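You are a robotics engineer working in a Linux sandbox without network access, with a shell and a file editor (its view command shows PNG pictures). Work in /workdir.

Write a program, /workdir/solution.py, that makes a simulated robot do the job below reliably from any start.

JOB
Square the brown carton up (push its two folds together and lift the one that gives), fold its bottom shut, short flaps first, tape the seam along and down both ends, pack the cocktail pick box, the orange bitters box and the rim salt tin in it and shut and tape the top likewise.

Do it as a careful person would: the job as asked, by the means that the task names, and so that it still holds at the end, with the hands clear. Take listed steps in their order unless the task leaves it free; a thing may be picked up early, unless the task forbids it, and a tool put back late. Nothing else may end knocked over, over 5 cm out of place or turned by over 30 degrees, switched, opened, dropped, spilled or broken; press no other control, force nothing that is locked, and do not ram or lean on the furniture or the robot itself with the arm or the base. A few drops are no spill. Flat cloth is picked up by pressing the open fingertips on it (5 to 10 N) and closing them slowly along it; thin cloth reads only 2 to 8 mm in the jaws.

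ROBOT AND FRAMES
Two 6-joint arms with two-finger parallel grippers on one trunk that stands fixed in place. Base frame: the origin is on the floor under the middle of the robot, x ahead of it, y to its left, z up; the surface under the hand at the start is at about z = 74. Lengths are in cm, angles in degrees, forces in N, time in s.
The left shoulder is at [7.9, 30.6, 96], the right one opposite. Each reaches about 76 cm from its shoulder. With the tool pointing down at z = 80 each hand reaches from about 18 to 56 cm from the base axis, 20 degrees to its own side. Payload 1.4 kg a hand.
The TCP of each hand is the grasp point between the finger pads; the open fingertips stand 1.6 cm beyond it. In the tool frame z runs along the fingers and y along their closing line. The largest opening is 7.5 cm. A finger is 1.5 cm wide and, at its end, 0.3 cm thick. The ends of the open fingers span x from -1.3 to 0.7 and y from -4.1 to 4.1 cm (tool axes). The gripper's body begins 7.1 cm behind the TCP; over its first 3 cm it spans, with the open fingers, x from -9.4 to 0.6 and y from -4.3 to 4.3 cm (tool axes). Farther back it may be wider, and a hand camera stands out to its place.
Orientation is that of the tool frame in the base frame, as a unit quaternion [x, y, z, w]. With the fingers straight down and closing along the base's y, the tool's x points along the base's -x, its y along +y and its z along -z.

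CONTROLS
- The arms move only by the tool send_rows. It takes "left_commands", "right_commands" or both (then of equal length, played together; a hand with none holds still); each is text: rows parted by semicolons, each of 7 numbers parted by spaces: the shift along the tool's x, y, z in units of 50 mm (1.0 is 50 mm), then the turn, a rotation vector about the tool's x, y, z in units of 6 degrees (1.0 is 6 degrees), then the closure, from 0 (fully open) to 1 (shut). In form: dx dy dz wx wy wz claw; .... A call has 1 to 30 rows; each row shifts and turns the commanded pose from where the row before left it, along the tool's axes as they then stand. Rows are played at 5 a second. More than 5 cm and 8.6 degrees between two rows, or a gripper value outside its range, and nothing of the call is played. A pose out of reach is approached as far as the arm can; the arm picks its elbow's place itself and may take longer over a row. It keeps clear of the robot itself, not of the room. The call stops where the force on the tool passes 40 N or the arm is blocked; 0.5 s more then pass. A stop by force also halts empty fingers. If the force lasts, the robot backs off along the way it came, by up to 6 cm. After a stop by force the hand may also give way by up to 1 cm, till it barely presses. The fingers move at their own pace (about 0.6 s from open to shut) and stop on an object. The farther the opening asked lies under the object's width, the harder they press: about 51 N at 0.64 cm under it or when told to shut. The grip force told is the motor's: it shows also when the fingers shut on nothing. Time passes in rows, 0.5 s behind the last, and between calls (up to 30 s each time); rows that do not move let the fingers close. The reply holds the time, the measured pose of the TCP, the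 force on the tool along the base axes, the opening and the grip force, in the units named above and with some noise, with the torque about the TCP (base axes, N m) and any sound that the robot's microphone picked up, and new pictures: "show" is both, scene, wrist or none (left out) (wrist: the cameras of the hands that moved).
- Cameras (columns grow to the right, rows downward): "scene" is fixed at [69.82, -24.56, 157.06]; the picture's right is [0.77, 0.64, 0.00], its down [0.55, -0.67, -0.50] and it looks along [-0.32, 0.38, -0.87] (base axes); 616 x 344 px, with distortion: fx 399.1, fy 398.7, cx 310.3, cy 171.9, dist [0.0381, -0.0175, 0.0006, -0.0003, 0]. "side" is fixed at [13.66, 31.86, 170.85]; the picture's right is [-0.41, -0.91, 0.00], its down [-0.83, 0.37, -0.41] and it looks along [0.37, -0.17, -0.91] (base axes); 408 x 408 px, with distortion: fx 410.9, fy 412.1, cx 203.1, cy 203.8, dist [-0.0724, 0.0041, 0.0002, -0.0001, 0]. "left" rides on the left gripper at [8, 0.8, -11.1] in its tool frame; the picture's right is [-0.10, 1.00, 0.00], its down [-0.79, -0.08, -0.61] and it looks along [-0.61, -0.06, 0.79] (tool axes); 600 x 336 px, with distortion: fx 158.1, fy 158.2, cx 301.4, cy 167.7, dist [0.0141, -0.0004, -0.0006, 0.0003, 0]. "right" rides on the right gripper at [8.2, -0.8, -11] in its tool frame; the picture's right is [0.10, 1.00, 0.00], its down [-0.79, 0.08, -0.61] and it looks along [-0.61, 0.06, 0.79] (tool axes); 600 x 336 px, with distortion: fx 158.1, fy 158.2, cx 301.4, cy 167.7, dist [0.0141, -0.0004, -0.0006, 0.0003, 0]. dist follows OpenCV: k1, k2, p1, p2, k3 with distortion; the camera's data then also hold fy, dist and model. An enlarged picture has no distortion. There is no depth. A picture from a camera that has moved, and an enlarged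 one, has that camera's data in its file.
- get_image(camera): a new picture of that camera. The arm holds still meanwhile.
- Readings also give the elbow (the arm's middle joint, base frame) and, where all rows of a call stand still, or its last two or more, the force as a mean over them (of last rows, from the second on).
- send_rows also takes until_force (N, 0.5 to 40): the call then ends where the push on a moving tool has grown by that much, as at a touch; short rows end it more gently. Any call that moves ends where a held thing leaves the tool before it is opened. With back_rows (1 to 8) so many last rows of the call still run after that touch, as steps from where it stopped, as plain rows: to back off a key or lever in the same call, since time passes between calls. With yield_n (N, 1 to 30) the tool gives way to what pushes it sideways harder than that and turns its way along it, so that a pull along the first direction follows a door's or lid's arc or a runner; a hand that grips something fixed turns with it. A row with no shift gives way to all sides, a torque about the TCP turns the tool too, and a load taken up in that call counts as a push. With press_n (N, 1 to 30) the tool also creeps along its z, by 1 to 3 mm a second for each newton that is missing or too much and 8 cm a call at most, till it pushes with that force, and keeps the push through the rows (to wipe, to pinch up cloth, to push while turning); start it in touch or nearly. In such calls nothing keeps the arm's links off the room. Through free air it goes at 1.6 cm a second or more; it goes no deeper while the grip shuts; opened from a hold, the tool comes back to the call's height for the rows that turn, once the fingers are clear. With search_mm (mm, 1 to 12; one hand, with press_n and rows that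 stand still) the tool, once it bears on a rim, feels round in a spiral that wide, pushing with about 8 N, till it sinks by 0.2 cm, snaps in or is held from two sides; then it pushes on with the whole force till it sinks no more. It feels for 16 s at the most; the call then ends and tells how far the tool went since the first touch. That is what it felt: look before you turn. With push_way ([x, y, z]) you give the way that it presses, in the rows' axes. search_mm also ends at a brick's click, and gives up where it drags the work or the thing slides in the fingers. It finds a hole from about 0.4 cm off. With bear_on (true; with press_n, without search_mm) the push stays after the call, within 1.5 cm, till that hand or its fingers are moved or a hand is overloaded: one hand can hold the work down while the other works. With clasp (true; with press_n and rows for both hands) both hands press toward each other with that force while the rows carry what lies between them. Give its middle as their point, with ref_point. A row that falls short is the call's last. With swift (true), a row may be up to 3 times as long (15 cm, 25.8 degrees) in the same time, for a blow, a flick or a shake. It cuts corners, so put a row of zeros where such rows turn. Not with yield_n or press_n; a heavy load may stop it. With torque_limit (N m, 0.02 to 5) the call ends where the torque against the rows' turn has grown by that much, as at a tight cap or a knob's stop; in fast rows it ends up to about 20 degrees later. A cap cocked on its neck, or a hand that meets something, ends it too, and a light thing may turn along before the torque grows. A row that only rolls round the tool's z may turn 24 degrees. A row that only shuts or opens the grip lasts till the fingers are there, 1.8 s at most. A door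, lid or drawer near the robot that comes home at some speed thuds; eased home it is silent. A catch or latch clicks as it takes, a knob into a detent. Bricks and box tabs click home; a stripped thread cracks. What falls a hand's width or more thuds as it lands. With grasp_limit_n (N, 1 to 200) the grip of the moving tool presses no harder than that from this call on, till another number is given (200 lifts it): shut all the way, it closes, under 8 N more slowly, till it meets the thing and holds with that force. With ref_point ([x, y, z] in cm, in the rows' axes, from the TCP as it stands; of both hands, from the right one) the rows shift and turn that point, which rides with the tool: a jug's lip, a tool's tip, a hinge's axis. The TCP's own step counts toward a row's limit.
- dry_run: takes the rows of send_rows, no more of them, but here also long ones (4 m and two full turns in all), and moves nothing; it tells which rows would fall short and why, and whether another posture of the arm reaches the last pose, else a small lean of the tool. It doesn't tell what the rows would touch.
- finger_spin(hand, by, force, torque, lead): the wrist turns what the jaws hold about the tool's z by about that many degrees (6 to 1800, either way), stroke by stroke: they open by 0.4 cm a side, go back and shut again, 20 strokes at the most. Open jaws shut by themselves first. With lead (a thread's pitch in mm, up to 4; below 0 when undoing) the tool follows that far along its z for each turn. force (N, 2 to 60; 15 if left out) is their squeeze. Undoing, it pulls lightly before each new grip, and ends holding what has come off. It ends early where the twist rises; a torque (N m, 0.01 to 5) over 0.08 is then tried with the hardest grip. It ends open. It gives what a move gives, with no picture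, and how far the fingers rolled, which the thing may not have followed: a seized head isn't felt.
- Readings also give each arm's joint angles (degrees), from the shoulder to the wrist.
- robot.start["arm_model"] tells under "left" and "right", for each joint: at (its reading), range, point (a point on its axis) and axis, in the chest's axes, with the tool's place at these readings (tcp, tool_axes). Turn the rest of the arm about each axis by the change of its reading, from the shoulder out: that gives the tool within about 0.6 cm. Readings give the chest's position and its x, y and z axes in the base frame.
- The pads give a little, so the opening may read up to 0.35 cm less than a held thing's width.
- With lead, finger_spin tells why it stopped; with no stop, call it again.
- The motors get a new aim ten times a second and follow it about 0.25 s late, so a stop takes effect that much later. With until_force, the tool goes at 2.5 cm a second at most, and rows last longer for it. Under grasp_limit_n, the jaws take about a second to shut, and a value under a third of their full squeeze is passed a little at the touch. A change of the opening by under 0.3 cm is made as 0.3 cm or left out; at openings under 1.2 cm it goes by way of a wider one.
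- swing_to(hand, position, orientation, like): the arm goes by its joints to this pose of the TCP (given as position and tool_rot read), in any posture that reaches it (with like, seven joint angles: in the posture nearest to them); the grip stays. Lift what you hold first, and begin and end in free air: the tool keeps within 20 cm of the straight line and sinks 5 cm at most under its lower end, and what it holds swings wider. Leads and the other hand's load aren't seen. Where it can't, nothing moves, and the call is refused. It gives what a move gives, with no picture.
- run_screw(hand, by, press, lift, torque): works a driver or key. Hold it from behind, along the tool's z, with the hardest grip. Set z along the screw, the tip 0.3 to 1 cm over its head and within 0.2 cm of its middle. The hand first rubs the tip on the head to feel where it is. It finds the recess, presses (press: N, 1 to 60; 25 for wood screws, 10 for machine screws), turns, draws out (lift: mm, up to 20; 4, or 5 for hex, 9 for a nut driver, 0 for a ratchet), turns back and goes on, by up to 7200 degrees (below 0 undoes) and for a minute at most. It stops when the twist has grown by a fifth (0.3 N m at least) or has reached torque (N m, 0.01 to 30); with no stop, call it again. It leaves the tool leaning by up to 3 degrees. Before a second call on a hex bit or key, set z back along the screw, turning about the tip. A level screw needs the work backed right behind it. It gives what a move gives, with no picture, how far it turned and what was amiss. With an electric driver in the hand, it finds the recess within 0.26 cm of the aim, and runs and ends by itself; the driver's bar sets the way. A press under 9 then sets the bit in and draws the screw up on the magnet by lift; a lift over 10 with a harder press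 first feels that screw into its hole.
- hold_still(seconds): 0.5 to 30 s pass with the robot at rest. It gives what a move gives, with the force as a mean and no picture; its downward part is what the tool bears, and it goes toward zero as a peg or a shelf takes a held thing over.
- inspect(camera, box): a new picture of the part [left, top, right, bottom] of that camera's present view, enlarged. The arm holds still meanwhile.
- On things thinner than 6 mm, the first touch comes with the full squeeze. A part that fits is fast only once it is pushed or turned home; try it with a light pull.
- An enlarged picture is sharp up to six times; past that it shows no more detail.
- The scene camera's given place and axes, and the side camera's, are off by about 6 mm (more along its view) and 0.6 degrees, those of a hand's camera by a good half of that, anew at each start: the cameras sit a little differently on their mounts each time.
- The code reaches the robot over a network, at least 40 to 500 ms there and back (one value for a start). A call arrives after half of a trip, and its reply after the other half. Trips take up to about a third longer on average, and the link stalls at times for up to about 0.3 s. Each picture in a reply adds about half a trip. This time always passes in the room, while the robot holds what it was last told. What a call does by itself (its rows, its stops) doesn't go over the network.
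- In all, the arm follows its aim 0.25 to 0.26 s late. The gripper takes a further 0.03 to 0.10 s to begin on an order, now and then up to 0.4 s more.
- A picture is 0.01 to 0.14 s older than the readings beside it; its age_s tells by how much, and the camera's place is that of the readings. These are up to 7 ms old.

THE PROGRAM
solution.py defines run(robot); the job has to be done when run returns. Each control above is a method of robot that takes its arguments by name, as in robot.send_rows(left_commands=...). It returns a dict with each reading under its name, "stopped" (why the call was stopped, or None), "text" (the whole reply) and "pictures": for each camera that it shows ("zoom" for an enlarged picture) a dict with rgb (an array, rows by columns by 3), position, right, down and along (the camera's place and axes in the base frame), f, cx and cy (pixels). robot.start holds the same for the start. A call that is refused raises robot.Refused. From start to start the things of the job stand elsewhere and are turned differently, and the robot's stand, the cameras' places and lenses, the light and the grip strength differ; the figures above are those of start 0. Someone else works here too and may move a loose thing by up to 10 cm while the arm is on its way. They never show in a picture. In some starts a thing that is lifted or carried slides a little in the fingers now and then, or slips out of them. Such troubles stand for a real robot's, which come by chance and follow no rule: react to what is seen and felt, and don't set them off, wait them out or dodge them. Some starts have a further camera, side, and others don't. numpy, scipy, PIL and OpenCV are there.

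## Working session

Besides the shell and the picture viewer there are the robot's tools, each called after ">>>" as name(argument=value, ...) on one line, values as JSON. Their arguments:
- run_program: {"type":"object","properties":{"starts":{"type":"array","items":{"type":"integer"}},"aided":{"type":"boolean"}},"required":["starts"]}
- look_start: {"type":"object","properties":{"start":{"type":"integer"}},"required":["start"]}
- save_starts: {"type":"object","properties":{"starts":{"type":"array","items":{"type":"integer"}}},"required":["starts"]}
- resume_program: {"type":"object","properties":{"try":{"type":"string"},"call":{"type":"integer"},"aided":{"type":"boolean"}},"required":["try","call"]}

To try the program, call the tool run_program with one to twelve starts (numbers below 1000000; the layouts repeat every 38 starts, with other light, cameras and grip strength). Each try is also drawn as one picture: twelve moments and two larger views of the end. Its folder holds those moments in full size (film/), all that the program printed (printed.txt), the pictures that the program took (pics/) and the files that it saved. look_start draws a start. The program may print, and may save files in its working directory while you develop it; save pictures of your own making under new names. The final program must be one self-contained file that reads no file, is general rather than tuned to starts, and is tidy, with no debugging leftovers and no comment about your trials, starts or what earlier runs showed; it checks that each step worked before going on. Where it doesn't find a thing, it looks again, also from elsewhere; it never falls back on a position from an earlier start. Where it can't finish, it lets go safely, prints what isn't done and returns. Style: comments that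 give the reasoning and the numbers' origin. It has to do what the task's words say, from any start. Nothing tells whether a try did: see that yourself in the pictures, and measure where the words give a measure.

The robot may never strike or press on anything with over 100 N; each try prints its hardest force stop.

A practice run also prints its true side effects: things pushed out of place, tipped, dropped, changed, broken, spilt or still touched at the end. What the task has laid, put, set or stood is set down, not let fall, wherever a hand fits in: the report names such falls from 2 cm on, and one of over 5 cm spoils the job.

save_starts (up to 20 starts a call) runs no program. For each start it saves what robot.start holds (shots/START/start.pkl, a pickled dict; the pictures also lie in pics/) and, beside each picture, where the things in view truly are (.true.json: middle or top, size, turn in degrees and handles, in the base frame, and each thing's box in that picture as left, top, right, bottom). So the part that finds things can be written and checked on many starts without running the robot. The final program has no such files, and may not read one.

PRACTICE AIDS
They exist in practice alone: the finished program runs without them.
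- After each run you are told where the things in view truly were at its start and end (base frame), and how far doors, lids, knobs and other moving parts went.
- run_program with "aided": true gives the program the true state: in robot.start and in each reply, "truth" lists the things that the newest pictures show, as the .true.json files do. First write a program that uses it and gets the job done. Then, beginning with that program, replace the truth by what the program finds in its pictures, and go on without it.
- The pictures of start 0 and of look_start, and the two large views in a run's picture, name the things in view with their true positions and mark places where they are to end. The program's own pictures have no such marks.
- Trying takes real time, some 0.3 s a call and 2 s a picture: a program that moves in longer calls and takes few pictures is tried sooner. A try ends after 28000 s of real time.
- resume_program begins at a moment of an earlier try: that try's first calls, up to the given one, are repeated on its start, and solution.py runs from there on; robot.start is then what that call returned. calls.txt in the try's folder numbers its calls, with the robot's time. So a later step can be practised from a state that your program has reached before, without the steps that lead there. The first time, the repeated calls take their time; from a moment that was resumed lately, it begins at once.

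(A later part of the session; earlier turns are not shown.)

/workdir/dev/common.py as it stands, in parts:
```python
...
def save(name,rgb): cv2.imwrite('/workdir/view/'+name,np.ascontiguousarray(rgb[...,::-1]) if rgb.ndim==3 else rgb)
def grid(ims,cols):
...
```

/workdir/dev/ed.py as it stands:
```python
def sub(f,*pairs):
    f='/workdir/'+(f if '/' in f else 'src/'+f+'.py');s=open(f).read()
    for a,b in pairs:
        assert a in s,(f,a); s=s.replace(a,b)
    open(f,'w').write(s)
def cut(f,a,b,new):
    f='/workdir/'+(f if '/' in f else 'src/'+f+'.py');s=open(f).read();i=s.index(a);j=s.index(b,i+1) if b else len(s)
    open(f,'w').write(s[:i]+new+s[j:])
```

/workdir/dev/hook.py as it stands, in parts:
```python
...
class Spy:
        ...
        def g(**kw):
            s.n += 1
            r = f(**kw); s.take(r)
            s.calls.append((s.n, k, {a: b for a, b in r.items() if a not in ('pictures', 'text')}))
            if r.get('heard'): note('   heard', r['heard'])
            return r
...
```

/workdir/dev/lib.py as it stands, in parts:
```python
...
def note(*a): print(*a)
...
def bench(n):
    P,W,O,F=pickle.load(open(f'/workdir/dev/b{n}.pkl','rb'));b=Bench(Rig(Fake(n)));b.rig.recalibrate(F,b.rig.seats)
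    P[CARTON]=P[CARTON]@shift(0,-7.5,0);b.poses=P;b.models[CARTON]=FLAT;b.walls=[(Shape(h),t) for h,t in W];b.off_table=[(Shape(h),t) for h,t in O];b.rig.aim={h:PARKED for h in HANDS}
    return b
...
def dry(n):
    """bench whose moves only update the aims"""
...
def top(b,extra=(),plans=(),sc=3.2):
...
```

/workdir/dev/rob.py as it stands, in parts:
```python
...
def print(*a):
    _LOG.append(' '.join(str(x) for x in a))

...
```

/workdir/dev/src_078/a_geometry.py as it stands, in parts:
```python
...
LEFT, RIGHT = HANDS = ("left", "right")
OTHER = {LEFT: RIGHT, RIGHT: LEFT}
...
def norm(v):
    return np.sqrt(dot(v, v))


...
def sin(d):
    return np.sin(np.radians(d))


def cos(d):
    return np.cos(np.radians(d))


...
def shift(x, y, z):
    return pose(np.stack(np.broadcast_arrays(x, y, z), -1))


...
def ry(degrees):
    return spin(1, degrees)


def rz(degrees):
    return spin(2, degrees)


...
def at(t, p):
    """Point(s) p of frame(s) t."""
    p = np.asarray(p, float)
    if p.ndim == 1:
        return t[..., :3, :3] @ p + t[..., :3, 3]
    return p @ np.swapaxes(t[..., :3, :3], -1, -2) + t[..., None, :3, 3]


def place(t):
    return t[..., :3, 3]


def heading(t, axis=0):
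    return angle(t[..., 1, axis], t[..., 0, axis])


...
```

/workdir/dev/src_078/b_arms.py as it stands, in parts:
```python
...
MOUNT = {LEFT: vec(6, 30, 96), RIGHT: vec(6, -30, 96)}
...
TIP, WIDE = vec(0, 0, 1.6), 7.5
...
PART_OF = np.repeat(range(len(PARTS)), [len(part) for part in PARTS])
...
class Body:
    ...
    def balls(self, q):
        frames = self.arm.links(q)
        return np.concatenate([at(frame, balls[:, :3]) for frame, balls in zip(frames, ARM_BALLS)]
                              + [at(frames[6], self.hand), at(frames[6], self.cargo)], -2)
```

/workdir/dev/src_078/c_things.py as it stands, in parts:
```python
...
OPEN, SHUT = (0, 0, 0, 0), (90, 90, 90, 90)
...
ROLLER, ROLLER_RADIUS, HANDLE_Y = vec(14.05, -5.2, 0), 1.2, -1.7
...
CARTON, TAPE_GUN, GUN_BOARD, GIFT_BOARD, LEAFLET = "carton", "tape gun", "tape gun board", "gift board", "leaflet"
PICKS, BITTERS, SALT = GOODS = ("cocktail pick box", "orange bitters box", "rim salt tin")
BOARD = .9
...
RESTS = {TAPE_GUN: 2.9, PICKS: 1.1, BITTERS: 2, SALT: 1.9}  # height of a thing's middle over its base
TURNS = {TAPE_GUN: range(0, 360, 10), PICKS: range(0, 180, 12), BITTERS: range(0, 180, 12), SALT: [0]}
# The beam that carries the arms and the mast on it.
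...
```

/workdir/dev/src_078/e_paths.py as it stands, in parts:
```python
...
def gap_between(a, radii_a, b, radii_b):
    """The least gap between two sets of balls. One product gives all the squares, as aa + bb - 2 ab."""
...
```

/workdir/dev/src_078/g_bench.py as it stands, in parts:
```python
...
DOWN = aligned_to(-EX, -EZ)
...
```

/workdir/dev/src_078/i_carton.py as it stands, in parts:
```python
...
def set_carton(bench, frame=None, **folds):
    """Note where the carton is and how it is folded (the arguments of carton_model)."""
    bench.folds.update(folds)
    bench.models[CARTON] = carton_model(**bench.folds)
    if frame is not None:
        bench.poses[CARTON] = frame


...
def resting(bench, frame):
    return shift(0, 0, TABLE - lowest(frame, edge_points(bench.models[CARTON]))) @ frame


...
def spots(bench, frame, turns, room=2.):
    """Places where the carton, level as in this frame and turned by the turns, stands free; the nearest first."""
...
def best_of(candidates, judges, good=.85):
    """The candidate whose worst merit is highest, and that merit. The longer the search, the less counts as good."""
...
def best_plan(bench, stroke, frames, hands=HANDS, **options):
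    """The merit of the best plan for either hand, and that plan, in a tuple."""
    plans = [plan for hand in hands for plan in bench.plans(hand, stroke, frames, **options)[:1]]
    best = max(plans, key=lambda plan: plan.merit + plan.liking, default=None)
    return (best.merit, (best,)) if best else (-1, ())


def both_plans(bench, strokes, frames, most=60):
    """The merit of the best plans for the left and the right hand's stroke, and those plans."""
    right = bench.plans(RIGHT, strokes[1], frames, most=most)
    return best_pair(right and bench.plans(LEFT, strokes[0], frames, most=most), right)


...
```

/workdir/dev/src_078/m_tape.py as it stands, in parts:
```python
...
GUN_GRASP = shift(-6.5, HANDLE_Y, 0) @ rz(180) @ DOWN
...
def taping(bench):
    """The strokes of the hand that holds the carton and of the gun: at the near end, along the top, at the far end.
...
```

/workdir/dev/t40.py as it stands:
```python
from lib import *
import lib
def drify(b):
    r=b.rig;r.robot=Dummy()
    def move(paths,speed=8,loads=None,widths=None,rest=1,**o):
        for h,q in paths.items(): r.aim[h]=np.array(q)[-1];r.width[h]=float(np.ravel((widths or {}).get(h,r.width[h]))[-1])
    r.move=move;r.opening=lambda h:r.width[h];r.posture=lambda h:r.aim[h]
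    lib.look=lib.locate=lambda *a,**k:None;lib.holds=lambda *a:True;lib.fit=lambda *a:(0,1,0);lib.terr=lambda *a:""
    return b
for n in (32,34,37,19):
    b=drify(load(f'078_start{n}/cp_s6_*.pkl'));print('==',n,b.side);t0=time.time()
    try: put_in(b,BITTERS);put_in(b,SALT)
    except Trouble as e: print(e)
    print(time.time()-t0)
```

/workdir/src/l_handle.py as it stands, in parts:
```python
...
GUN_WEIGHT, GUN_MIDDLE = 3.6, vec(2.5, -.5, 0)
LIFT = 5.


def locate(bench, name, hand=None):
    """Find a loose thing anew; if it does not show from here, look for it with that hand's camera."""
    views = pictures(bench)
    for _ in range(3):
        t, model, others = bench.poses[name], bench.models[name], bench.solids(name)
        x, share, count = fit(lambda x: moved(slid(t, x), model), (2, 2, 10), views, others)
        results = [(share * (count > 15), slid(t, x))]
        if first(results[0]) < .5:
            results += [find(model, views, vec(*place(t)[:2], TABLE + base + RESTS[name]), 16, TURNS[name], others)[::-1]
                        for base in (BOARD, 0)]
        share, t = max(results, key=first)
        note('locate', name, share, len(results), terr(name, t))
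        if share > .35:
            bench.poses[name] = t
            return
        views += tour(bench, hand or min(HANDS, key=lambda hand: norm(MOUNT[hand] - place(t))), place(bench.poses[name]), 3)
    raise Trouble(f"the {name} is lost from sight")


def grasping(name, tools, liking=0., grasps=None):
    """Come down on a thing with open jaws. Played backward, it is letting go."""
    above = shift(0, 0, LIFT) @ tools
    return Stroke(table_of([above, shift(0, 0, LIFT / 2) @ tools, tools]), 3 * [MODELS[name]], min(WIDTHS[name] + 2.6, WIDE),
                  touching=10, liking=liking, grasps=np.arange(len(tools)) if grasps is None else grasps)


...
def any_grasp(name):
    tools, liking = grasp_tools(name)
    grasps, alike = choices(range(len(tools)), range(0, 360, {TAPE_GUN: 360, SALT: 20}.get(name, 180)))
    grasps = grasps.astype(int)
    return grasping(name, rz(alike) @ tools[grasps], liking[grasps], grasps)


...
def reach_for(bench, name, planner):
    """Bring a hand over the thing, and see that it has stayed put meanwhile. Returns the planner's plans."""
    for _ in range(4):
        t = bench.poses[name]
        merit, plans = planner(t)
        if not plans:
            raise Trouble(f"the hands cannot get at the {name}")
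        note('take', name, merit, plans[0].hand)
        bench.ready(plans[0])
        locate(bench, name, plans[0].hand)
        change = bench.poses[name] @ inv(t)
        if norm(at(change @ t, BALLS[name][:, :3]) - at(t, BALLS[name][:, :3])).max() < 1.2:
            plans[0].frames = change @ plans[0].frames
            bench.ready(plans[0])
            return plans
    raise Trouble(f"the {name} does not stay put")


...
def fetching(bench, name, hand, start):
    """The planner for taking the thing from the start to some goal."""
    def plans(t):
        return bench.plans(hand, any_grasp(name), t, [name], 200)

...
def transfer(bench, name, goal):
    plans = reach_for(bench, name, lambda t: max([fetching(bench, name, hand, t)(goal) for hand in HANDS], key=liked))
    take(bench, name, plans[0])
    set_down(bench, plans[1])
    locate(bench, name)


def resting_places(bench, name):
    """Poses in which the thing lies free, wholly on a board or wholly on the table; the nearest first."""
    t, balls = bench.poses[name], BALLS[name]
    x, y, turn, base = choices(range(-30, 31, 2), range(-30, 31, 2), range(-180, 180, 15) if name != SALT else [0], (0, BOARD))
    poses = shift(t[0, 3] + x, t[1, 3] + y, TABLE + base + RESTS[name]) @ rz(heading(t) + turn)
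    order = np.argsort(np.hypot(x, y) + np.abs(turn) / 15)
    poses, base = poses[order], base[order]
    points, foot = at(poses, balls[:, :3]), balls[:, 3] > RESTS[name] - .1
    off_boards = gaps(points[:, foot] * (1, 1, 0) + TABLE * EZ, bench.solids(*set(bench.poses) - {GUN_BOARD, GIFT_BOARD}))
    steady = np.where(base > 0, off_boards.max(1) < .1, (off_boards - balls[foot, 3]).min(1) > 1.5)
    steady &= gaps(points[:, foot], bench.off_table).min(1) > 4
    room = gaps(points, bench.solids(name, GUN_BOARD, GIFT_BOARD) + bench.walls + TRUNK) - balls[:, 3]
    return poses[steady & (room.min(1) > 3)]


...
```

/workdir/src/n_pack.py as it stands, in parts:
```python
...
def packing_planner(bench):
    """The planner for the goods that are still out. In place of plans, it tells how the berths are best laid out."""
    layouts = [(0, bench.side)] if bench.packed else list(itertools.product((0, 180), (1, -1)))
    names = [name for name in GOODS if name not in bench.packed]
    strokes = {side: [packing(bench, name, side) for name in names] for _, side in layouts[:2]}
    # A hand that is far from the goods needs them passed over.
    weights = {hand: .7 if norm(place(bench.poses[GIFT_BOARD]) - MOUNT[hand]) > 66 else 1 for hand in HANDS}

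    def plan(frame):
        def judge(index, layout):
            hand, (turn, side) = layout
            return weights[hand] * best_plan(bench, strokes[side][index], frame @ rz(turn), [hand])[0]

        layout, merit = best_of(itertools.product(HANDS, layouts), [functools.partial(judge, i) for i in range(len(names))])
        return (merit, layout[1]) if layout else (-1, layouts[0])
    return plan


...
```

```bash
cd /workdir/dev && cat > e_tmp.py <<'E'
from ed import *
sub('n_pack',('''    # A hand that is far from the goods needs them passed over.
    weights = {hand: .7 if norm(place(bench.poses[GIFT_BOARD]) - MOUNT[hand]) > 66 else 1 for hand in HANDS}
''','''    near = nearer_hand(bench.poses[names[0]])
    weights = {near: 1, OTHER[near]: .6}  # the other hand may need the goods passed over
'''))
sub('l_handle',('''def locate(bench, name, hand=None):''','''def nearer_hand(t):
    return min(HANDS, key=lambda hand: norm(MOUNT[hand] - place(t)))


def locate(bench, name, hand=None):'''),
('''hand or min(HANDS, key=lambda hand: norm(MOUNT[hand] - place(t)))''','''hand or nearer_hand(t)'''),
('''range(0, 360, {TAPE_GUN: 360, SALT: 20}.get(name, 180)))''','''range(0, 360, PERIODS[name]))'''),
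('''range(-180, 180, 15) if name != SALT else [0], (0, BOARD))''','''np.arange(0, PERIODS[name], 20) - PERIODS[name] // 40 * 20, (0, BOARD))'''),
('''    t = bench.poses[name]
    if (merit := judge(t)) < .3:
        fetchers = [fetching(bench, name, hand, t) for hand in HANDS]
        goal, better = best_of(resting_places(bench, name)[:3000],
                               [judge, lambda goal: max(fetch(goal)[0] for fetch in fetchers)], .7)
        note('fetch', name, merit, better, goal is not None and (place(goal) - place(t), heading(goal) - heading(t)))
        if goal is not None and better > merit + .1:
            transfer(bench, name, goal)
''','''    for _ in range(3):
        t = bench.poses[name]
        if (merit := judge(t)) > .3:
            return
        fetchers = [fetching(bench, name, hand, t) for hand in HANDS]
        judges = [lambda goal, miss=miss: judge(goal @ miss) for miss in MISSES]
        goal, better = best_of(resting_places(bench, name), judges + [lambda goal: max(fetch(goal)[0] for fetch in fetchers)], .7)
        note('fetch', name, merit, better, goal is not None and (place(goal) - place(t), heading(goal) - heading(t)))
        if goal is None or better < merit + .1:
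            return
        transfer(bench, name, goal)
'''),
('''LIFT = 5.
''','''LIFT = 5.
MISSES = [shift(1.5 * cos(way), 1.5 * sin(way), 0) for way in (0, 120, 240)]  # a thing lands a little off its aim
'''))
sub('c_things',('''TURNS = {TAPE_GUN''','''PERIODS = {TAPE_GUN: 360, PICKS: 180, BITTERS: 180, SALT: 20}  # after this turn it is as before
TURNS = {TAPE_GUN'''))
E
python3 e_tmp.py; sed -i '/^def drify/,/^    return b/d' t40.py; python3 t40.py; (timeout 570 python3 t21.py 0 > /tmp/d0.txt & timeout 570 python3 t21.py 1 > /tmp/d1.txt; wait) ; cat /tmp/d0.txt /tmp/d1.txt | cut -c1-420
```

```text
== 32 -1
position 0.2973989795407584 0.6389144897460937 (array([35., -3.]), -14, 46)
carry it 1.0 ['left', 'right']


position -1 0.6530571973858242 (array([32., -3.]), 6, 16)
carry it 1.0 ['left', 'right']


take orange bitters box 0.675998878479004 left
packed orange bitters box 1 0 
take rim salt tin 0.6530571973858242 left
packed rim salt tin 1 0 
10.441683053970337
== 34 -1
fetch orange bitters box -1 0.4842643573775313 (array([0., 0., 0.]), np.float64(-20.0))
take orange bitters box 1.0 left
take orange bitters box 0.4842643573775313 left
packed orange bitters box 1 0 
take rim salt tin 0.6530571973858242 left
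packed rim salt tin 1 0 
5.466373920440674
== 37 -1
fetch orange bitters box -1 0.48426324643449586 (array([ -2., -10.,   0.]), np.float64(-20.0))
take orange bitters box 0.9518715443476428 left
take orange bitters box 0.48426324643449586 left
packed orange bitters box 1 0 
take rim salt tin 0.6530571973858242 left
packed rim salt tin 1 0 
4.758702039718628
== 19 -1
fetch orange bitters box -1 0.48427068975283316 (array([ 0., -6.,  0.]), np.float64(-20.0))
take orange bitters box 1.0 left
take orange bitters box 0.48427068975283316 left
packed orange bitters box 1 0 
take rim salt tin 0.6530571973858242 left
packed rim salt tin 1 0 
4.6777119636535645
0 <1 0s>|<2 3s>|fetch gun -1 1 . . . -4.0|pos -1 .65 44. 12. 75 -15|pos -1 .84 41. 12. 80 30|<3 9s>|pos -1 1 41. 12. 60 80|<4 10s>|pos -1 .65 44. 15. 10 60|<5 18s>|<6 18s>|<7 19s>|pos -1 .68 44. 15. 0 10|<8 22s>|pos -1 .82 44. 9. 70 0|<9 26s>|<10 26s> 26s
2 <1 0s>|<2 3s>|fetch gun -1 .87 . . . 4.0|pos -1 .68 41. 6. 76 16|<3 9s>|pos -1 1 41. 6. 56 76|<4 10s>|pos -1 .64 41. 6. -244 56|fetch cocktail pick box -1 .79 -2. 2. . -2.0|<5 19s>|<6 19s>|<7 20s>|<8 22s>|pos -1 .99 44. 9. 76 -244|<9 25s>|<10 25s> 25s
4 <1 0s>|<2 3s>|fetch gun -1 1 . . . 4.0|pos -1 .70 41. 3. 74 4|pos -1 1 44. . 59 39|<3 14s>|<4 15s>|pos .24 .63 38. 3. -11 59|fetch cocktail pick box -1 .79 -14  8  -.9 -2.0|<5 32s>|<6 33s>|<7 33s>|<8 35s>|pos -1 .93 44. 3. 59 -11|<9 41s>|<10 42s> 42s
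6 <1 0s>|<2 3s>|fetch gun -1 1 . . . 2.0|pos -1 .64 41. . 69 -1|<3 13s>|pos -1 1 41. . 49 69|<4 14s>|pos .30 .64 35. -3. -21 49|<5 33s>|<6 34s>|<7 34s>|<8 36s>|pos -1 .64 44. -6. 39 -21|<9 44s>|<10 45s> 45s
8 <1 0s>|pos -1 .69 41. 3. 11 21|<2 4s>|fetch gun -1 1 . . . 4.0|pos -1 .78 44. 3. 61 11|<3 10s>|<4 11s>|pos -1 .63 44. 6. -239 61|<5 20s>|<6 21s>|<7 21s>|<8 23s>|pos -1 .70 44. 6. 71 -239|<9 26s>|<10 26s> 26s
10 slide -1 .95 36.61 -1.23 81.85 38  -0  81.85 -1.0|slide 1|<1 1s>|<2 4s>|fetch gun -1 1 . . . -6.0|pos -1 .77 41. 9. -97 -7|pos -1 .71 41. 9. -102 -52|<3 10s>|pos -1 1 41. 9. -122 -102|<4 12s>|pos -1 .63 38. 9. -62 -122|<5 24s>|<6 25s>|<7 25s>|pos -1 .63 41. 6. -252 -242|<8 32s>|pos -1 .74 41. 12. 78 -252|<9 35s>|<10 35s> 35s
12 slide -1 1 37.4 2.11 81.85 38  19.8 81.85 -3.0|slide 1|<1 1s>|pos -1 .69 32. 27. 86 16|pos -1 .69 32. 27. 81 51|pos .35 1 32. 27. -269 81|<2 7s>|fetch gun -1 .89 -18  -2  -.9 4.00|pos -1 .20 False|TROUBLE'THE HANDS CANNOT GET AT THE CARTON TO TAPE IT' 10s
14 slide -1 1 49.66 9.88 81.85 45.2  7.2 81.85 .0|slide 1|<1 1s>|pos -1 .69 44. 15. -17 13|<2 5s>|fetch gun -1 1 . . . -6.0|pos -1 .64 5. 6. 53 -17|<3 10s>|<4 11s>|pos -1 .50 44. 9. -7 53|<5 19s>|<6 20s>|fetch rim salt tin .25 .65 -6. . . 4.44e-16|<7 21s>|pos -1 .73 44. 9. 13 -7|<8 24s>|pos -1 .94 47. 6. 63 13|pos -1 .92 47. 9. 68 38|<9 29s>|<10 29s> 29s
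16 slide -1 1 34.65 23.1 81.85 34.4 23.4 81.85 -2.0|slide 1|<1 1s>|pos -1 .69 29. 24. -10 10|<2 4s>|fetch gun -1 .76 -8. -6. . -8.0|pos -1 .20 False|TROUBLE'THE HANDS CANNOT GET AT THE CARTON TO TAPE IT' 8s
18 slide .39 .90 36.26 -6.03 81.85 36.2 -9  81.85 -1.0|slide 1|<1 1s>|<2 4s>|fetch gun -1 .81 . . . 4.0|pos -1 .65 41. -9. 41 1|<3 12s>|<4 12s>|pos .30 .65 38. 3. -249 41|<5 37s>|<6 37s>|<7 38s>|pos -1 .68 44. -6. -199 -249|<8 46s>|pos -1 .70 41. -9. -139 -199|<9 52s>|<10 52s> 52s
20 slide .36 1 33.4  .1 81.85 36.2 -0  81.85 -1.0|slide 1|<1 1s>|<2 4s>|fetch gun -1 1 . . . -6.00|pos -1 .75 41. 3. 74 -16|pos -1 .85 41. 6. 79 29|<3 13s>|pos -1 1 41. 6. 59 79|<4 15s>|pos -1 .65 44. 6. -241 59|<5 24s>|<6 25s>|<7 25s>|<8 27s>|pos -1 .68 44. 3. 59 -241|<9 31s>|<10 31s> 31s
22 <1 0s>|pos -1 .69 47. 9. -29 -9|pos -1 .69 47. 9. 1 -29|<2 4s>|fetch gun -1 1 . . . 6.0|pos -1 .68 47. 3. 61 1|<3 11s>|<4 12s>|pos -1 .50 44. 6. -9 61|pos -1 .64 44. 6. -4 26|fetch cocktail pick box -1 .79 -14  8  -.9 .0|<5 31s>|fetch orange bitters box -1 .44 . . . -2.00|<6 39s>|fetch rim salt tin -1 .65 -12. -6.  . .0|<7 40s>|pos -1 .73 44. 6. 6 -4|<8 42s>|pos -1 1 47. 6. 66 6|<9 47s>|<10 47s> 47s
24 <1 0s>|pos -1 .69 41. 9. 8 18|<2 4s>|fetch gun -1 1 . . . -6.0|pos -1 .70 41. 9. 78 8|pos -1 .98 44. 9. 73 43|<3 10s>|pos -1 .89 44. 9. 63 73|<4 11s>|pos -1 .65 47. 9. 3 63|<5 17s>|fetch orange bitters box -1 .67 -1. -6.  . -8.0|<6 20s>|<7 20s>|<8 22s>|pos -1 .66 47. 9. 73 3|pos -1 .73 47. 9. 68 38|<9 28s>|<10 28s> 28s
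27 <1 0s>|pos -1 .69 5. 9. 7 -33|<2 4s>|fetch gun -1 1 . . . -59.99|pos -1 .94 47. 6. 67 7|<3 10s>|pos -1 .89 47. 6. 57 67|<4 11s>|pos -1 .65 41. 6. -243 57|<5 21s>|<6 22s>|<7 22s>|<8 24s>|pos -1 .77 47. 9. 67 -243|<9 28s>|<10 28s> 28s
29 <1 0s>|<2 3s>|fetch gun -1 1 . . . 39.99|pos -1 .59 41. 6. 75 -5|pos -1 .71 41. 3. 75 35|<3 15s>|pos -1 .97 41. 3. 65 75|<4 17s>|pos .24 .61 41. 6. -5 65|fetch cocktail pick box -1 .78 -14  -8  -.9 2.00|<5 32s>|fetch orange bitters box -1 .44 . . . 4.00|<6 38s>|<7 38s>|<8 40s>|pos -1 .94 44. 6. 65 -5|<9 45s>|<10 45s> 45s
right from [ 81  22 131 -22 -57 -52] {'carton': 2.2, 'own': 3.8} to [16 67 39 75 50 59] {'carton': 1.9}
31 slide .25 1 35.45 -4.26 81.85 36.2 -5.4 81.85 -2.0|slide 1|<1 1s>|TROUBLE'THE RIGHT ARM FINDS NO FREE WAY' 5s
33 slide -1 .96 39.64 9.7 81.85 39.8  9  81.85 -1.0|slide 1|<1 1s>|pos .36 .69 41. 15. -10 -10|<2 5s>|fetch gun -1 1 . . . -59.99|pos -1 .84 41. 12. -100 -10|pos -1 .99 44. 9. -105 -55|<3 10s>|pos -1 1 44. 9. -125 -105|<4 11s>|pos -1 .63 44. 6. -185 -125|<5 19s>|<6 20s>|<7 20s>|pos -1 .73 44. 6. 5 -5|<8 23s>|pos -1 .94 44. 6. 65 5|<9 26s>|<10 26s> 26s
35 slide -1.79 .20 21.8 -24.06 81.85 False|TROUBLE'THE HANDS CANNOT GET AT THE CARTON TO SQUARE' 3s
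37 <1 0s>|<2 3s>|fetch gun -1 1 . . . -6.0|pos -1 .86 41. 9. 84 4|pos -1 .86 41. 9. 84 44|<3 8s>|pos -1 1 41. 9. 64 84|<4 10s>|pos -1 .65 44. 12. 4 64|fetch cocktail pick box -1 .76 -16  6  -.9 .0|<5 17s>|fetch orange bitters box -1 .44 -4. -4. . -2.0|<6 22s>|<7 22s>|<8 24s>|pos -1 .94 44. 12. 74 4|pos -1 .94 44. 9. 69 39|<9 28s>|<10 29s> 29s
1 <1 0s>|<2 3s>|fetch gun -1 .78 . . . 4.0|pos -1 .74 41. 9. 79 -1|pos -1 .74 41. 9. 79 39|<3 10s>|pos -1 1 41. 9. 59 79|<4 12s>|pos -1 .65 44. 6. -241 59|<5 21s>|<6 21s>|<7 22s>|<8 24s>|pos -1 .98 44. 6. 69 -241|<9 26s>|<10 27s> 27s
left from [-57 -25 112  62   0   0] {} to [-71  67  49   0  19  49] {'carton': 2.6}
3 slide -1.59 1 29.46 -2.98 81.85 32.6 -23.4  81.85 4.0|slide 1|<1 2s>|<2 5s>|fetch gun -1 .93 . . . 2.0|pos -1 1 41. -15. 51 -9|<3 11s>|<4 12s>|fetch cocktail pick box -1 .52  2 -18  -.9 .0|<5 15s>|fetch orange bitters box -1 .44 -8 -18  -.9 .0|<6 19s>|pos .39 .39 41. -15. 51 51|<7 22s>|<8 24s>|pos -1 .57 44. -3. -19 51|TROUBLE'THE LEFT ARM FINDS NO FREE WAY' 30s
5 slide -1 .94 36.25 3.23 81.85 34.4  5.4 81.85 .0|slide 1|<1 1s>|<2 4s>|fetch gun -1 1 . . . -6.0|pos -1 .69 41. 6. 76 6|pos -1 .99 41. 9. 81 41|<3 12s>|pos -1 1 41. 9. 61 81|<4 13s>|pos -1 .65 44. 9. 1 61|<5 21s>|<6 22s>|<7 23s>|<8 24s>|pos -1 .87 44. 9. 71 1|<9 28s>|<10 28s> 28s
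7 <1 0s>|<2 3s>|fetch gun -1 1 . . . 6.0|pos -1 .73 41. 6. 80 40|<3 7s>|pos -1 1 41. 6. 60 80|<4 8s>|pos -1 .64 41. 9. -240 60|<5 17s>|<6 18s>|<7 18s>|<8 20s>|pos -1 .70 41. 9. 80 -240|<9 23s>|<10 23s> 23s
9 slide -1.79 .20 2.96 -21.38 81.85 False|TROUBLE'THE HANDS CANNOT GET AT THE CARTON TO SQUARE' 3s
11 <1 0s>|<2 3s>|fetch gun -1 1 . . . 19.99|pos -1 .74 41. 3. 74 14|<3 11s>|pos -1 1 41. 3. 64 74|<4 12s>|pos -1 .63 41. 6. -6 64|<5 23s>|<6 24s>|<7 25s>|<8 26s>|pos -1 .86 44. 6. 64 -6|<9 31s>|<10 31s> 31s
13 <1 0s>|<2 3s>|fetch gun -1 1 . . . 4.0|pos -1 .65 41. -9. 40 0|<3 12s>|<4 13s>|pos .30 .64 35. -3. -20 40|<5 42s>|<6 43s>|<7 43s>|<8 45s>|pos -1 .62 44. -6. 40 -20|<9 53s>|<10 53s> 53s
15 <1 0s>|<2 3s>|fetch gun -1 1 . . . 4.0|pos -1 .96 41. 9. 81 11|<3 10s>|pos -1 1 41. 9. 61 81|<4 12s>|pos -1 .63 41. 12. 1 61|<5 24s>|<6 25s>|<7 25s>|<8 27s>|pos -1 .94 44. 3. 61 1|<9 33s>|<10 33s> 33s
17 slide -1.63 1 3.33 -4.55 81.85 3.8 -5.4 81.85 -2.0|slide 1|<1 1s>|<2 4s>|fetch gun -1 1 . . . 4.0|pos -1 .20 False|TROUBLE'THE HANDS CANNOT GET AT THE CARTON TO TAPE IT' 9s
19 <1 0s>|pos -1 .69 44. 9. -5 25|<2 4s>|fetch gun -1 .71 . . . -6.0|pos -1 .99 44. 9. 75 -5|pos -1 .99 44. 9. 75 35|<3 9s>|pos -1 1 44. 9. 55 75|<4 11s>|pos -1 .64 41. 6. -5 55|fetch cocktail pick box -1 .79 -14  6  -.9 -6.0|<5 18s>|fetch orange bitters box -1 .44 . -4. . -2.0|<6 23s>|<7 23s>|<8 25s>|pos -1 .93 44. 6. 65 -5|<9 29s>|<10 29s> 29s
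21 <1 0s>|<2 3s>|fetch gun -1 1 . . . -59.99|pos -1 .83 41. 12. 80 0|pos -1 .83 41. 12. 80 40|<3 9s>|pos -1 1 41. 12. 60 80|<4 10s>|pos -1 .65 41. 9. -240 60|<5 17s>|<6 18s>|<7 18s>|<8 21s>|pos -1 .85 41. 12. 80 -240|<9 24s>|<10 24s> 24s
23 <1 0s>|<2 3s>|fetch gun -1 1 . . . -6.00|pos -1 .99 44. 9. 75 5|pos -1 .85 41. 9. 80 40|<3 9s>|pos -1 1 41. 9. 60 80|<4 11s>|pos -1 .64 41. 9. -240 60|<5 19s>|<6 19s>|<7 20s>|<8 22s>|pos -1 .81 41. 12. 80 -240|<9 25s>|<10 25s> 25s
26 <1 0s>|<2 3s>|fetch gun -1 1 . . . -6.00|pos -1 .90 41. 9. 80 0|pos -1 .90 41. 9. 80 40|<3 10s>|pos -1 1 41. 9. 60 80|<4 12s>|pos -1 .64 44. 9. 0 60|<5 19s>|fetch orange bitters box -1 .44 . . . -6.0|<6 31s>|<7 32s>|<8 33s>|pos -1 .89 44. -3. 50 0|<9 42s>|<10 42s> 42s
28 slide -1 .98 32.67 -31.49 81.85 34.4 -3.6  81.85 5.0|slide .78|<1 1s>|pos -1 1 35. -24. -24 -4|pos -1 .69 35. -27. -84 -24|pos -1 .69 35. -27. -84 -54|pos .35 1 35. -27. -94 -84|<2 8s>|fetch gun -1 .83 . . . 19.99|pos -1 .20 False|TROUBLE'THE HANDS CANNOT GET AT THE CARTON TO TAPE IT' 13s
30 <1 0s>|pos .21 .69 44. 9. -3 -3|<2 4s>|fetch gun -1 1 . . . -59.99|pos -1 1 44. 6. 67 -3|<3 8s>|<4 9s>|pos -1 .63 41. 9. -3 67|pos -1 .65 41. 12. 2 32|fetch cocktail pick box -1 .61 -14  -6  -.9 6.00|<5 22s>|fetch orange bitters box -1 .44 -4. 2. . .0|<6 27s>|<7 28s>|<8 30s>|pos -1 .98 44. 9. 72 2|pos -1 .69 47. 9. 67 37|<9 36s>|<10 36s> 36s
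32 slide -1 .87 36.79 -11.3  81.85 43.4 -9  81.85 1.0|slide 1|<1 1s>|pos .31 .69 41. -3. 3 13|<2 6s>|fetch gun -1 1 . . . 4.0|pos -1 .89 44. -3. 53 3|<3 13s>|<4 14s>|pos .24 .65 41. 3. -247 53|<5 29s>|<6 30s>|<7 30s>|<8 32s>|pos -1 .67 44. . 63 -247|<9 35s>|<10 35s> 35s
34 slide -1 1 47.76 5.44 81.85 47  7.2 81.85 -1.0|slide 1|<1 1s>|pos -1 .69 44. 12. -11 -1|pos -1 .69 44. 12. 9 -11|<2 5s>|fetch gun -1 .80 . . . -4.0|pos -1 .87 44. 9. 69 9|<3 9s>|<4 10s>|pos -1 .64 44. 9. -1 69|<5 16s>|fetch orange bitters box -1 .44 . -2. . -2.0|<6 22s>|<7 22s>|<8 24s>|pos -1 .94 44. 9. 69 -1|<9 27s>|<10 27s> 27s
36 <1 0s>|<2 3s>|fetch gun -1 1 . . . 59.99|pos -1 .70 44. 9. 77 -3|pos -1 1 44. 6. 67 37|<3 10s>|<4 11s>|pos -1 .63 41. 9. -3 67|pos -1 .64 41. 12. 2 32|fetch cocktail pick box -1 .79 -2 -18  -.9 4.0|<5 27s>|<6 28s>|fetch rim salt tin -1 .65 -8. -2. . .0|<7 29s>|<8 31s>|pos -1 .65 41. 12. 82 2|pos -1 .98 44. 9. 72 42|<9 36s>|<10 36s> 36s
```

```bash
cd /workdir/dev && cat > t42.py <<'E'
from lib import *
ims=[]
for n in map(int,sys.argv[1:]):
    b=dry(n);im=top(b,sc=2.6);cv2.putText(im,str(n),(5,20),0,.7,(0,0,0),2);ims.append(im)
save('p.png',grid(ims,4))
E
python3 t42.py 12 16 17 31 28 3 9 35; cat t23.py
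```

```text
from lib import *
for n in map(int,sys.argv[1:]):
  for lower in (OPEN,SHUT):
    b=dry(n);set_carton(b,opening=90,upper=(52,90,52,90),lower=lower);set_carton(b,resting(b,shift(40,0,0)));del b.poses[TAPE_GUN]
    ne,tp,fe=taping(b);R=[]
    for f in spots(b,b.poses[CARTON],range(-180,180,10)):
        m=[]
        for s in (fe[1],ne[1],tp):
            m.append(best_plan(b,s,f,[RIGHT])[0])
            if m[-1]<0: break
        else:
            m+=[best_plan(b,ne[0],f,[LEFT])[0],both_plans(b,ne,f)[0]];m.append(both_plans(b,fe,f,300)[0] if m[-1]>0 else -1);R.append((*place(f)[:2],heading(f),*m))
    R=np.array(R).reshape(-1,9);print(n,lower[0],len(R),(R[:,3:]>0).sum(0),(R[:,3:].min(1)>.3).sum());print(R[np.argsort(-R[:,3:].min(1)-.1*R[:,3:].mean(1))[:2]],flush=True)
```

View /workdir/view/p.png

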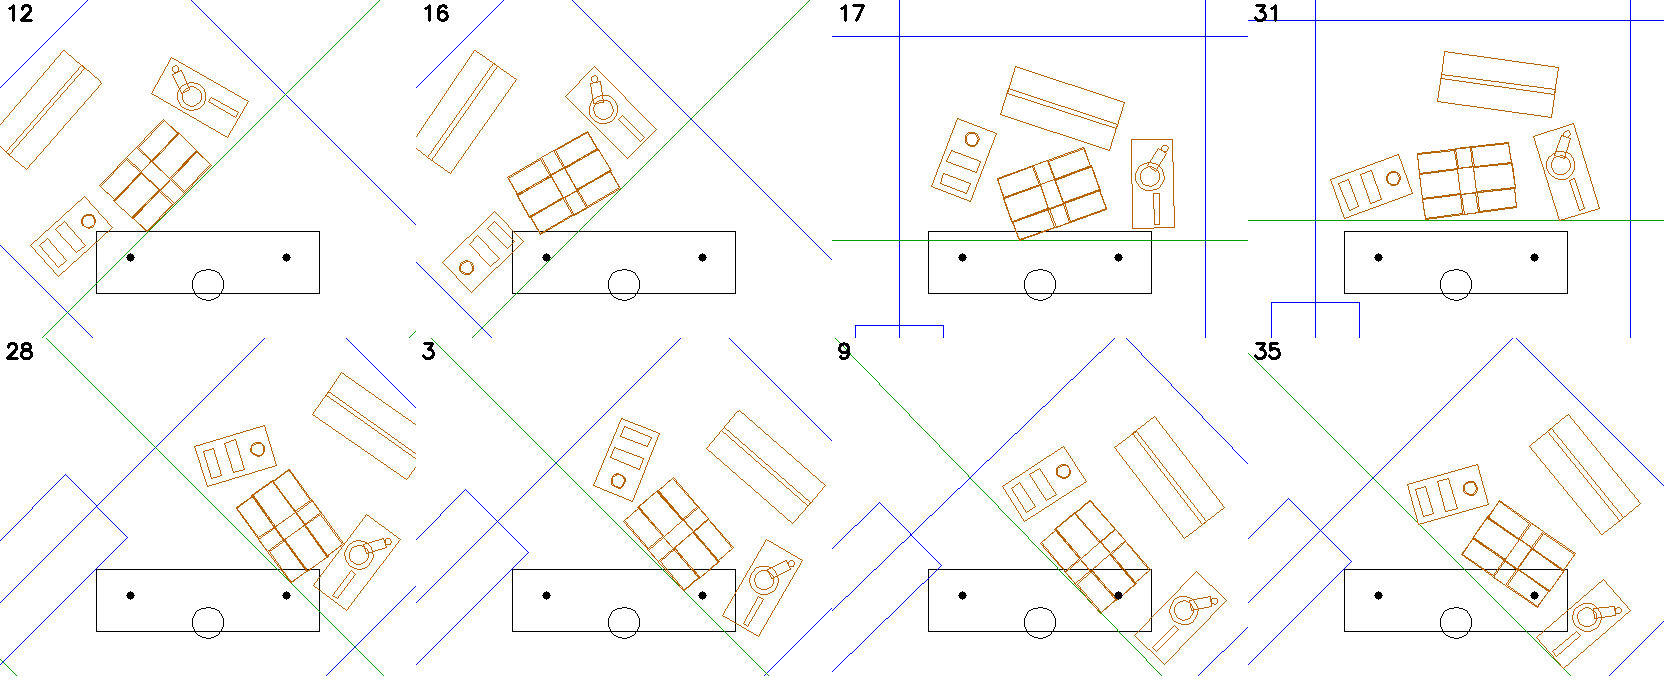

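```bash
cd /workdir/dev && (timeout 500 python3 t23.py 17 12 > /tmp/d0.txt & timeout 500 python3 t23.py 28 16 > /tmp/d1.txt; wait); cat /tmp/d0.txt /tmp/d1.txt
```

```text
17 0 39 [39 39 39 39 39  0] 0
[[38. -3. 10.  1.  1.  1.  1.  1. -1.]
 [38. -3. 20.  1.  1.  1.  1.  1. -1.]]
17 90 19 [19 19 19 19 19  1] 0
[[41.   -6.    0.    1.    0.98  1.    1.    0.98  0.22]
 [41.    0.   10.    1.    1.    1.    1.    1.   -1.  ]]
12 0 10 [10 10 10 10 10  0] 0
[[47. 12. 60.  1.  1.  1.  1.  1. -1.]
 [44. 15. 70.  1.  1.  1.  1.  1. -1.]]
12 90 10 [10 10 10 10 10  1] 1
[[47.   12.   70.    1.    1.    1.    1.    1.    0.46]
 [50.   15.   60.    1.    1.    1.    1.    1.   -1.  ]]
28 0 164 [164 164 164   9   9   1] 1
[[ 44.   -27.    30.     1.     1.     1.     1.     1.     0.64]
 [ 41.   -21.    10.     1.     1.     1.     1.     1.    -1.  ]]
28 90 94 [94 94 94  4  4  0] 0
[[ 41. -21.  10.   1.   1.   1.   1.   1.  -1.]
 [ 44. -27.  10.   1.   1.   1.   1.   1.  -1.]]
16 0 0 [0 0 0 0 0 0] 0
[]
16 90 0 [0 0 0 0 0 0] 0
[]
```

```bash
cd /workdir/dev && cat > t43.py <<'E'
from lib import *
for n in map(int,sys.argv[1:]):
    lower=OPEN
    b=dry(n);set_carton(b,opening=90,upper=(52,90,52,90),lower=lower);set_carton(b,resting(b,shift(40,0,0)));del b.poses[TAPE_GUN]
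    ne,tp,fe=taping(b);R=[]
    for f in spots(b,b.poses[CARTON],range(-180,180,10)):
        if all(best_plan(b,s,f,[RIGHT])[0]>0 for s in (fe[1],ne[1],tp)):
            L=b.plans(LEFT,fe[0],f,most=5000);G=b.plans(RIGHT,fe[1],f)
            B=np.array([p.balls for p in L]);ap=np.array([gap_between(g.balls,g.radii,B,L[0].radii).min(1) for g in G]).max(0)
            m=np.minimum([p.merit for p in L],(ap-1)/2.5)
            R.append((*place(f)[:2],heading(f),len(L),ap.max(),(m>.3).sum(),m.max()))
    R=np.array(R);print(n,len(R));print(R[np.argsort(-R[:,-1])][:12])
E
time python3 t43.py 17 12
```

```text
17 39
[[  38.     -6.     30.   1683.      1.74    0.      0.29]
 [  35.     -9.     20.   1630.      0.16    0.     -0.34]
 [  38.     -9.    -10.   1451.      0.05    0.     -0.38]
 [  38.     -3.     30.   1917.     -0.07    0.     -0.43]
 [  38.    -12.    -10.   1210.     -0.2     0.     -0.48]
 [  35.     -9.    -10.   1630.     -0.28    0.     -0.51]
 [  38.     -6.      0.   1669.     -0.3     0.     -0.52]
 [  38.     -6.     20.   1682.     -0.42    0.     -0.57]
 [  35.    -12.    -10.   1378.     -0.55    0.     -0.62]
 [  35.    -21.    -20.    750.     -0.62    0.     -0.65]
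 [  38.     -9.      0.   1446.     -0.67    0.     -0.67]
 [  35.     -6.      0.   1874.     -0.67    0.     -0.67]]
12 10
[[  44.     12.     70.   2108.      2.85   27.      0.65]
 [  47.     12.     60.   1864.      1.66    0.      0.26]
 [  44.     15.     70.   2209.      1.39    0.      0.16]
 [  44.     12.     60.   2096.      0.73    0.     -0.11]
 [  47.     15.     60.   1949.      0.57    0.     -0.17]
 [  47.     12.     50.   1841.     -0.85    0.     -0.74]
 [  47.     15.     50.   1937.     -1.05    0.     -0.82]
 [  44.      9.     40.   1966.     -1.53    0.     -1.01]
 [  50.     18.     50.   1783.     -1.91    0.     -1.16]
 [  50.     21.     50.   1858.     -2.53    0.     -1.41]]
real	0m15.738s
user	0m14.517s
sys	0m1.215s
```

```bash
cd /workdir/dev && cat > t44.py <<'E'
from lib import *
import lib
for pitch in map(int,sys.argv[1:]):
  lib.GUN_GRASP=shift(-6.5,HANDLE_Y,0)@rz(180)@ry(pitch)@DOWN
  print('pitch',pitch,'wrist at',at(lib.GUN_GRASP,(-4.4,0,-16.6)),'graspable',grasping(TAPE_GUN,lib.GUN_GRASP[None]).merit)
  out=[]
  for lower in (OPEN,SHUT):
    b=dry(0);set_carton(b,opening=90,upper=(52,90,52,90),lower=lower);set_carton(b,resting(b,shift(40,0,0)));b.poses={CARTON:b.poses[CARTON]};b.walls=[];z=b.poses[CARTON][2,3]
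    ne,tp,fe=taping(b);rows=[]
    for x in range(54,29,-4):
        r=''
        for y in range(24,-33,-4):
            H=[]
            for h in range(-30,121,15):
                f=shift(x,y,z)@rz(h)
                if all(best_plan(b,s,f,[RIGHT])[0]>.3 for s in (fe[1],ne[1],tp)) and both_plans(b,ne,f)[0]>.3 and both_plans(b,fe,f,700)[0]>.3: H.append(h)
            r+=' .  ' if not H else '%x-%x '%(H[0]//15+2,H[-1]//15+2)
        rows.append('%d '%x+r)
    out.append(rows)
  for a,c in zip(*out): print(a,'|',c)
E
(timeout 570 python3 t44.py 0 > /tmp/d0.txt & timeout 570 python3 t44.py -28 > /tmp/d1.txt; wait); cat /tmp/d0.txt /tmp/d1.txt
```

```text
pitch 0 wrist at [-10.9  -1.7  16.6] graspable [1.]
54  .   .   .   .   .   .  5-5 5-6 5-6 5-5 5-5 5-5 5-5  .   .   | 54  .   .   .   .  5-6 5-6 5-6 5-5 5-5 5-5  .   .   .   .   .  
50  .   .   .  6-6 6-6 5-6 5-6 5-6 5-6 5-6 5-6 4-5 4-5 5-5  .   | 50  .   .   .  6-6 6-6 5-6 5-6 5-5 5-5 4-4 4-4  .   .   .   .  
46  .   .   .   .  6-6 6-7 5-7 5-7 5-6 4-6 4-6 4-5 4-5 4-4  .   | 46  .   .   .  7-7 6-6 5-6 5-6 4-5 4-5 4-4 4-4  .   .   .   .  
42  .   .   .  7-7 7-7 7-7 5-7 5-7 4-6 4-6 4-5  .   .   .   .   | 42  .   .   .  7-7  .   .  5-6 4-5 4-5 4-4 4-4  .   .   .   .  
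38  .   .   .   .   .   .   .   .  4-4 4-4  .   .   .   .   .   | 38  .   .   .   .   .   .   .   .  4-4 4-4  .   .   .   .   .  
34  .   .   .   .   .   .   .   .   .   .   .   .   .   .   .   | 34  .   .   .   .   .   .   .   .   .   .   .   .   .   .   .  
30  .   .   .   .   .   .   .   .   .   .   .   .   .   .   .   | 30  .   .   .   .   .   .   .   .   .   .   .   .   .   .   .  
pitch -28 wrist at [-2.59 -1.7  16.72] graspable [1.]
54  .  5-5 5-5 4-5 5-5  .   .   .   .   .   .   .   .   .   .   | 54  .  5-5 5-5  .   .   .   .   .   .   .   .   .   .   .   .  
50  .  5-5 5-6 5-5 5-5  .   .   .   .   .   .   .   .   .   .   | 50  .  5-5  .   .   .   .   .   .   .   .   .   .   .   .   .  
46  .   .   .   .   .   .   .   .   .   .   .   .   .   .   .   | 46  .   .   .   .   .   .   .   .   .   .   .   .   .   .   .  
42  .   .   .   .   .   .   .   .   .   .   .   .   .   .   .   | 42  .   .   .   .   .   .   .   .   .   .   .   .   .   .   .  
38  .   .   .   .   .   .   .   .   .   .   .   .   .   .   .   | 38  .   .   .   .   .   .   .   .   .   .   .   .   .   .   .  
34  .   .   .   .   .   .   .   .   .   .   .   .   .   .   .   | 34  .   .   .   .   .   .   .   .   .   .   .   .   .   .   .  
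30  .   .   .   .   .   .   .   .   .   .   .   .   .   .   .   | 30  .   .   .   .   .   .   .   .   .   .   .   .   .   .   .  
```

```bash
cd /workdir/dev && (timeout 570 python3 t44.py 15 > /tmp/d0.txt & timeout 570 python3 t44.py 32 > /tmp/d1.txt; wait); cat /tmp/d0.txt /tmp/d1.txt | grep -v '^3[04]  \.\(   \.\)*   |'
```

```text
pitch 15 wrist at [-15.05  -1.7   14.9 ] graspable [1.]
54  .   .   .   .   .   .   .  5-5 5-5  .   .   .   .   .   .   | 54  .   .   .   .   .   .  5-5 5-5 5-5 5-5 5-5 5-5  .   .   .  
50  .   .   .   .   .   .  5-5 5-5 5-5 5-5 5-5 5-5  .   .   .   | 50  .   .   .   .  6-6 5-6 5-6 5-6 5-6 4-5 4-5 4-5 4-5  .   .  
46  .   .   .   .  6-6 6-6 5-6 5-6 5-6 5-6 4-5 5-5  .   .   .   | 46  .   .   .   .  6-6 6-6 5-6 5-6 5-6 4-6 4-5 5-5  .  1-1  .  
42  .   .   .   .   .   .   .  5-5  .  4-4  .   .   .   .   .   | 42  .   .   .   .   .   .   .  5-7 4-4 4-4  .   .   .   .   .  
38  .   .   .   .   .   .   .   .   .   .   .   .   .   .   .   | 38  .   .   .   .   .   .   .   .  4-4  .   .   .   .   .   .  
pitch 32 wrist at [-19.03  -1.7   11.75] graspable [0.58]
54  .   .   .   .   .   .   .   .   .   .   .   .   .   .   .   | 54  .   .   .   .   .   .   .   .   .   .   .   .   .   .   .  
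50  .   .   .   .   .   .   .   .   .   .   .   .   .   .   .   | 50  .   .   .   .   .   .   .   .  5-5 5-5  .   .   .  2-2  .  
46  .   .   .   .   .   .   .   .   .   .   .   .   .   .   .   | 46  .   .   .   .   .   .   .   .  5-5  .   .   .   .  2-2  .  
42  .   .   .   .   .   .   .   .   .   .   .   .   .   .   .   | 42  .   .   .   .   .   .   .  5-5  .   .   .   .   .   .   .  
38  .   .   .   .   .   .   .   .   .   .   .   .   .   .   .   | 38  .   .   .   .   .   .   .   .   .   .   .   .   .   .   .  
```

```bash
cd /workdir/dev && cat > t45.py <<'E'
from lib import *
import lib
for gx in (-6.5,-4.5):
 lib.GUN_GRASP=shift(gx,HANDLE_Y,0)@rz(180)@DOWN
 for n,x,y,h in ((12,44,12,70),(17,38,-6,30),(17,38,-3,30),(16,39,12,75),(28,44,-27,30)):
    b=dry(n);set_carton(b,opening=90,upper=(52,90,52,90),lower=OPEN);set_carton(b,resting(b,shift(x,y,0)@rz(h)));del b.poses[TAPE_GUN];f=b.poses[CARTON]
    ne,tp,fe=taping(b)
    L=b.plans(LEFT,fe[0],f,most=5000);G=b.plans(RIGHT,fe[1],f)
    if not G: print(n,'no gun');continue
    B=np.array([p.balls for p in L]);A=np.array([gap_between(g.balls,g.radii,B,L[0].radii).min(1) for g in G]);ap=A.max(0)
    m=np.minimum([p.merit for p in L],(ap-1)/2.5);print(gx,n,(m>.3).sum(),len(L))
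    for i in np.argsort(-m)[[0,8]]:
        p=L[i];g=G[A[:,i].argmax()];t=p.tools[-1];D=norm(g.balls[:,:,None]-p.balls[:,None])-g.radii[:,None]-p.radii;s,a,c=np.unravel_index(D.argmin(),D.shape)
        print('  ',round(m[i],2),'tip',at(t,TIP)[:2],'z',t[:3,2],'gunopt',round(g.liking,2),'step',s,'right part',np.append(PART_OF,[8]*20)[a],g.balls[s,a].round(),'left part',PART_OF[c],p.balls[s,c].round())
E
time python3 t45.py
```

```text
-6.5 12 27 2108
   0.65 tip [5.2 6. ] z [-0.46 -0.79 -0.41] gunopt -0.08 step 3 right part 8 [30. 17. 99.] left part 5 [33. 24. 98.]
   0.44 tip [5.2 6. ] z [-0.68 -0.39 -0.62] gunopt -0.08 step 3 right part 8 [ 13.  23. 108.] left part 1 [ 13.  31. 108.]
-6.5 17 0 1683
   0.29 tip [5.2 6. ] z [-0.46 -0.79 -0.41] gunopt -0.08 step 2 right part 5 [ 13.  20. 107.] left part 1 [ 12.  28. 108.]
   -0.28 tip [5.2 6. ] z [-0.39 -0.68 -0.62] gunopt 0.0 step 0 right part 8 [ 32.   5. 104.] left part 5 [ 37.   7. 105.]
-6.5 17 0 1917
   -0.43 tip [5.2 6. ] z [-0.46 -0.79 -0.41] gunopt -0.08 step 2 right part 5 [ 13.  23. 107.] left part 1 [ 11.  29. 109.]
   -0.79 tip [0. 2.] z [ 0.31 -0.53 -0.79] gunopt -0.08 step 2 right part 5 [ 13.  23. 107.] left part 1 [  9.  26. 109.]
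16 no gun
-6.5 28 2 220
   0.65 tip [5.2 6. ] z [-0.46 -0.79 -0.41] gunopt -0.08 step 3 right part 8 [ 37. -14.  99.] left part 5 [ 43. -11.  98.]
   -0.98 tip [0. 6.] z [-0.46 -0.79 -0.41] gunopt 0.0 step 0 right part 8 [ 38. -16. 102.] left part 5 [ 40. -14. 102.]
-4.5 12 27 2108
   0.65 tip [5.2 6. ] z [-0.46 -0.79 -0.41] gunopt -0.08 step 3 right part 8 [30. 17. 99.] left part 5 [33. 24. 98.]
   0.44 tip [ 5.2 -6. ] z [-0.68 -0.39 -0.62] gunopt -0.08 step 3 right part 8 [ 15.  22. 106.] left part 1 [ 17.  31. 105.]
-4.5 17 2 1683
   0.56 tip [5.2 6. ] z [-0.46 -0.79 -0.41] gunopt -0.08 step 2 right part 8 [ 21.  23. 109.] left part 1 [ 15.  27. 111.]
   0.09 tip [5.2 2. ] z [-0.46 -0.79 -0.41] gunopt -0.08 step 5 right part 8 [ 26.  15. 113.] left part 2 [ 30.  19. 117.]
-4.5 17 0 1917
   0.11 tip [5.2 6. ] z [-0.46 -0.79 -0.41] gunopt -0.08 step 2 right part 5 [ 14.  22. 106.] left part 1 [ 12.  28. 108.]
   -0.33 tip [-5.2 -2. ] z [ 0.31 -0.53 -0.79] gunopt -0.08 step 2 right part 5 [ 14.  22. 106.] left part 1 [ 10.  25. 109.]
-4.5 16 354 2458
   1.0 tip [ 5.2 -6. ] z [-0.68 -0.39 -0.62] gunopt -0.08 step 3 right part 8 [  9.  20. 106.] left part 1 [ 12.  30. 105.]
   1.0 tip [5.2 2. ] z [-0.37  0.   -0.93] gunopt -0.08 step 3 right part 8 [  9.  20. 106.] left part 1 [ 10.  30. 105.]
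-4.5 28 2 220
   0.65 tip [5.2 6. ] z [-0.46 -0.79 -0.41] gunopt -0.08 step 3 right part 8 [ 37. -14.  99.] left part 5 [ 43. -11.  98.]
   -1.06 tip [5.2 6. ] z [-0.   -0.91 -0.41] gunopt -0.08 step 3 right part 8 [ 37. -14.  99.] left part 5 [ 40. -13.  98.]
real	0m4.893s
user	0m4.447s
sys	0m0.444s
```

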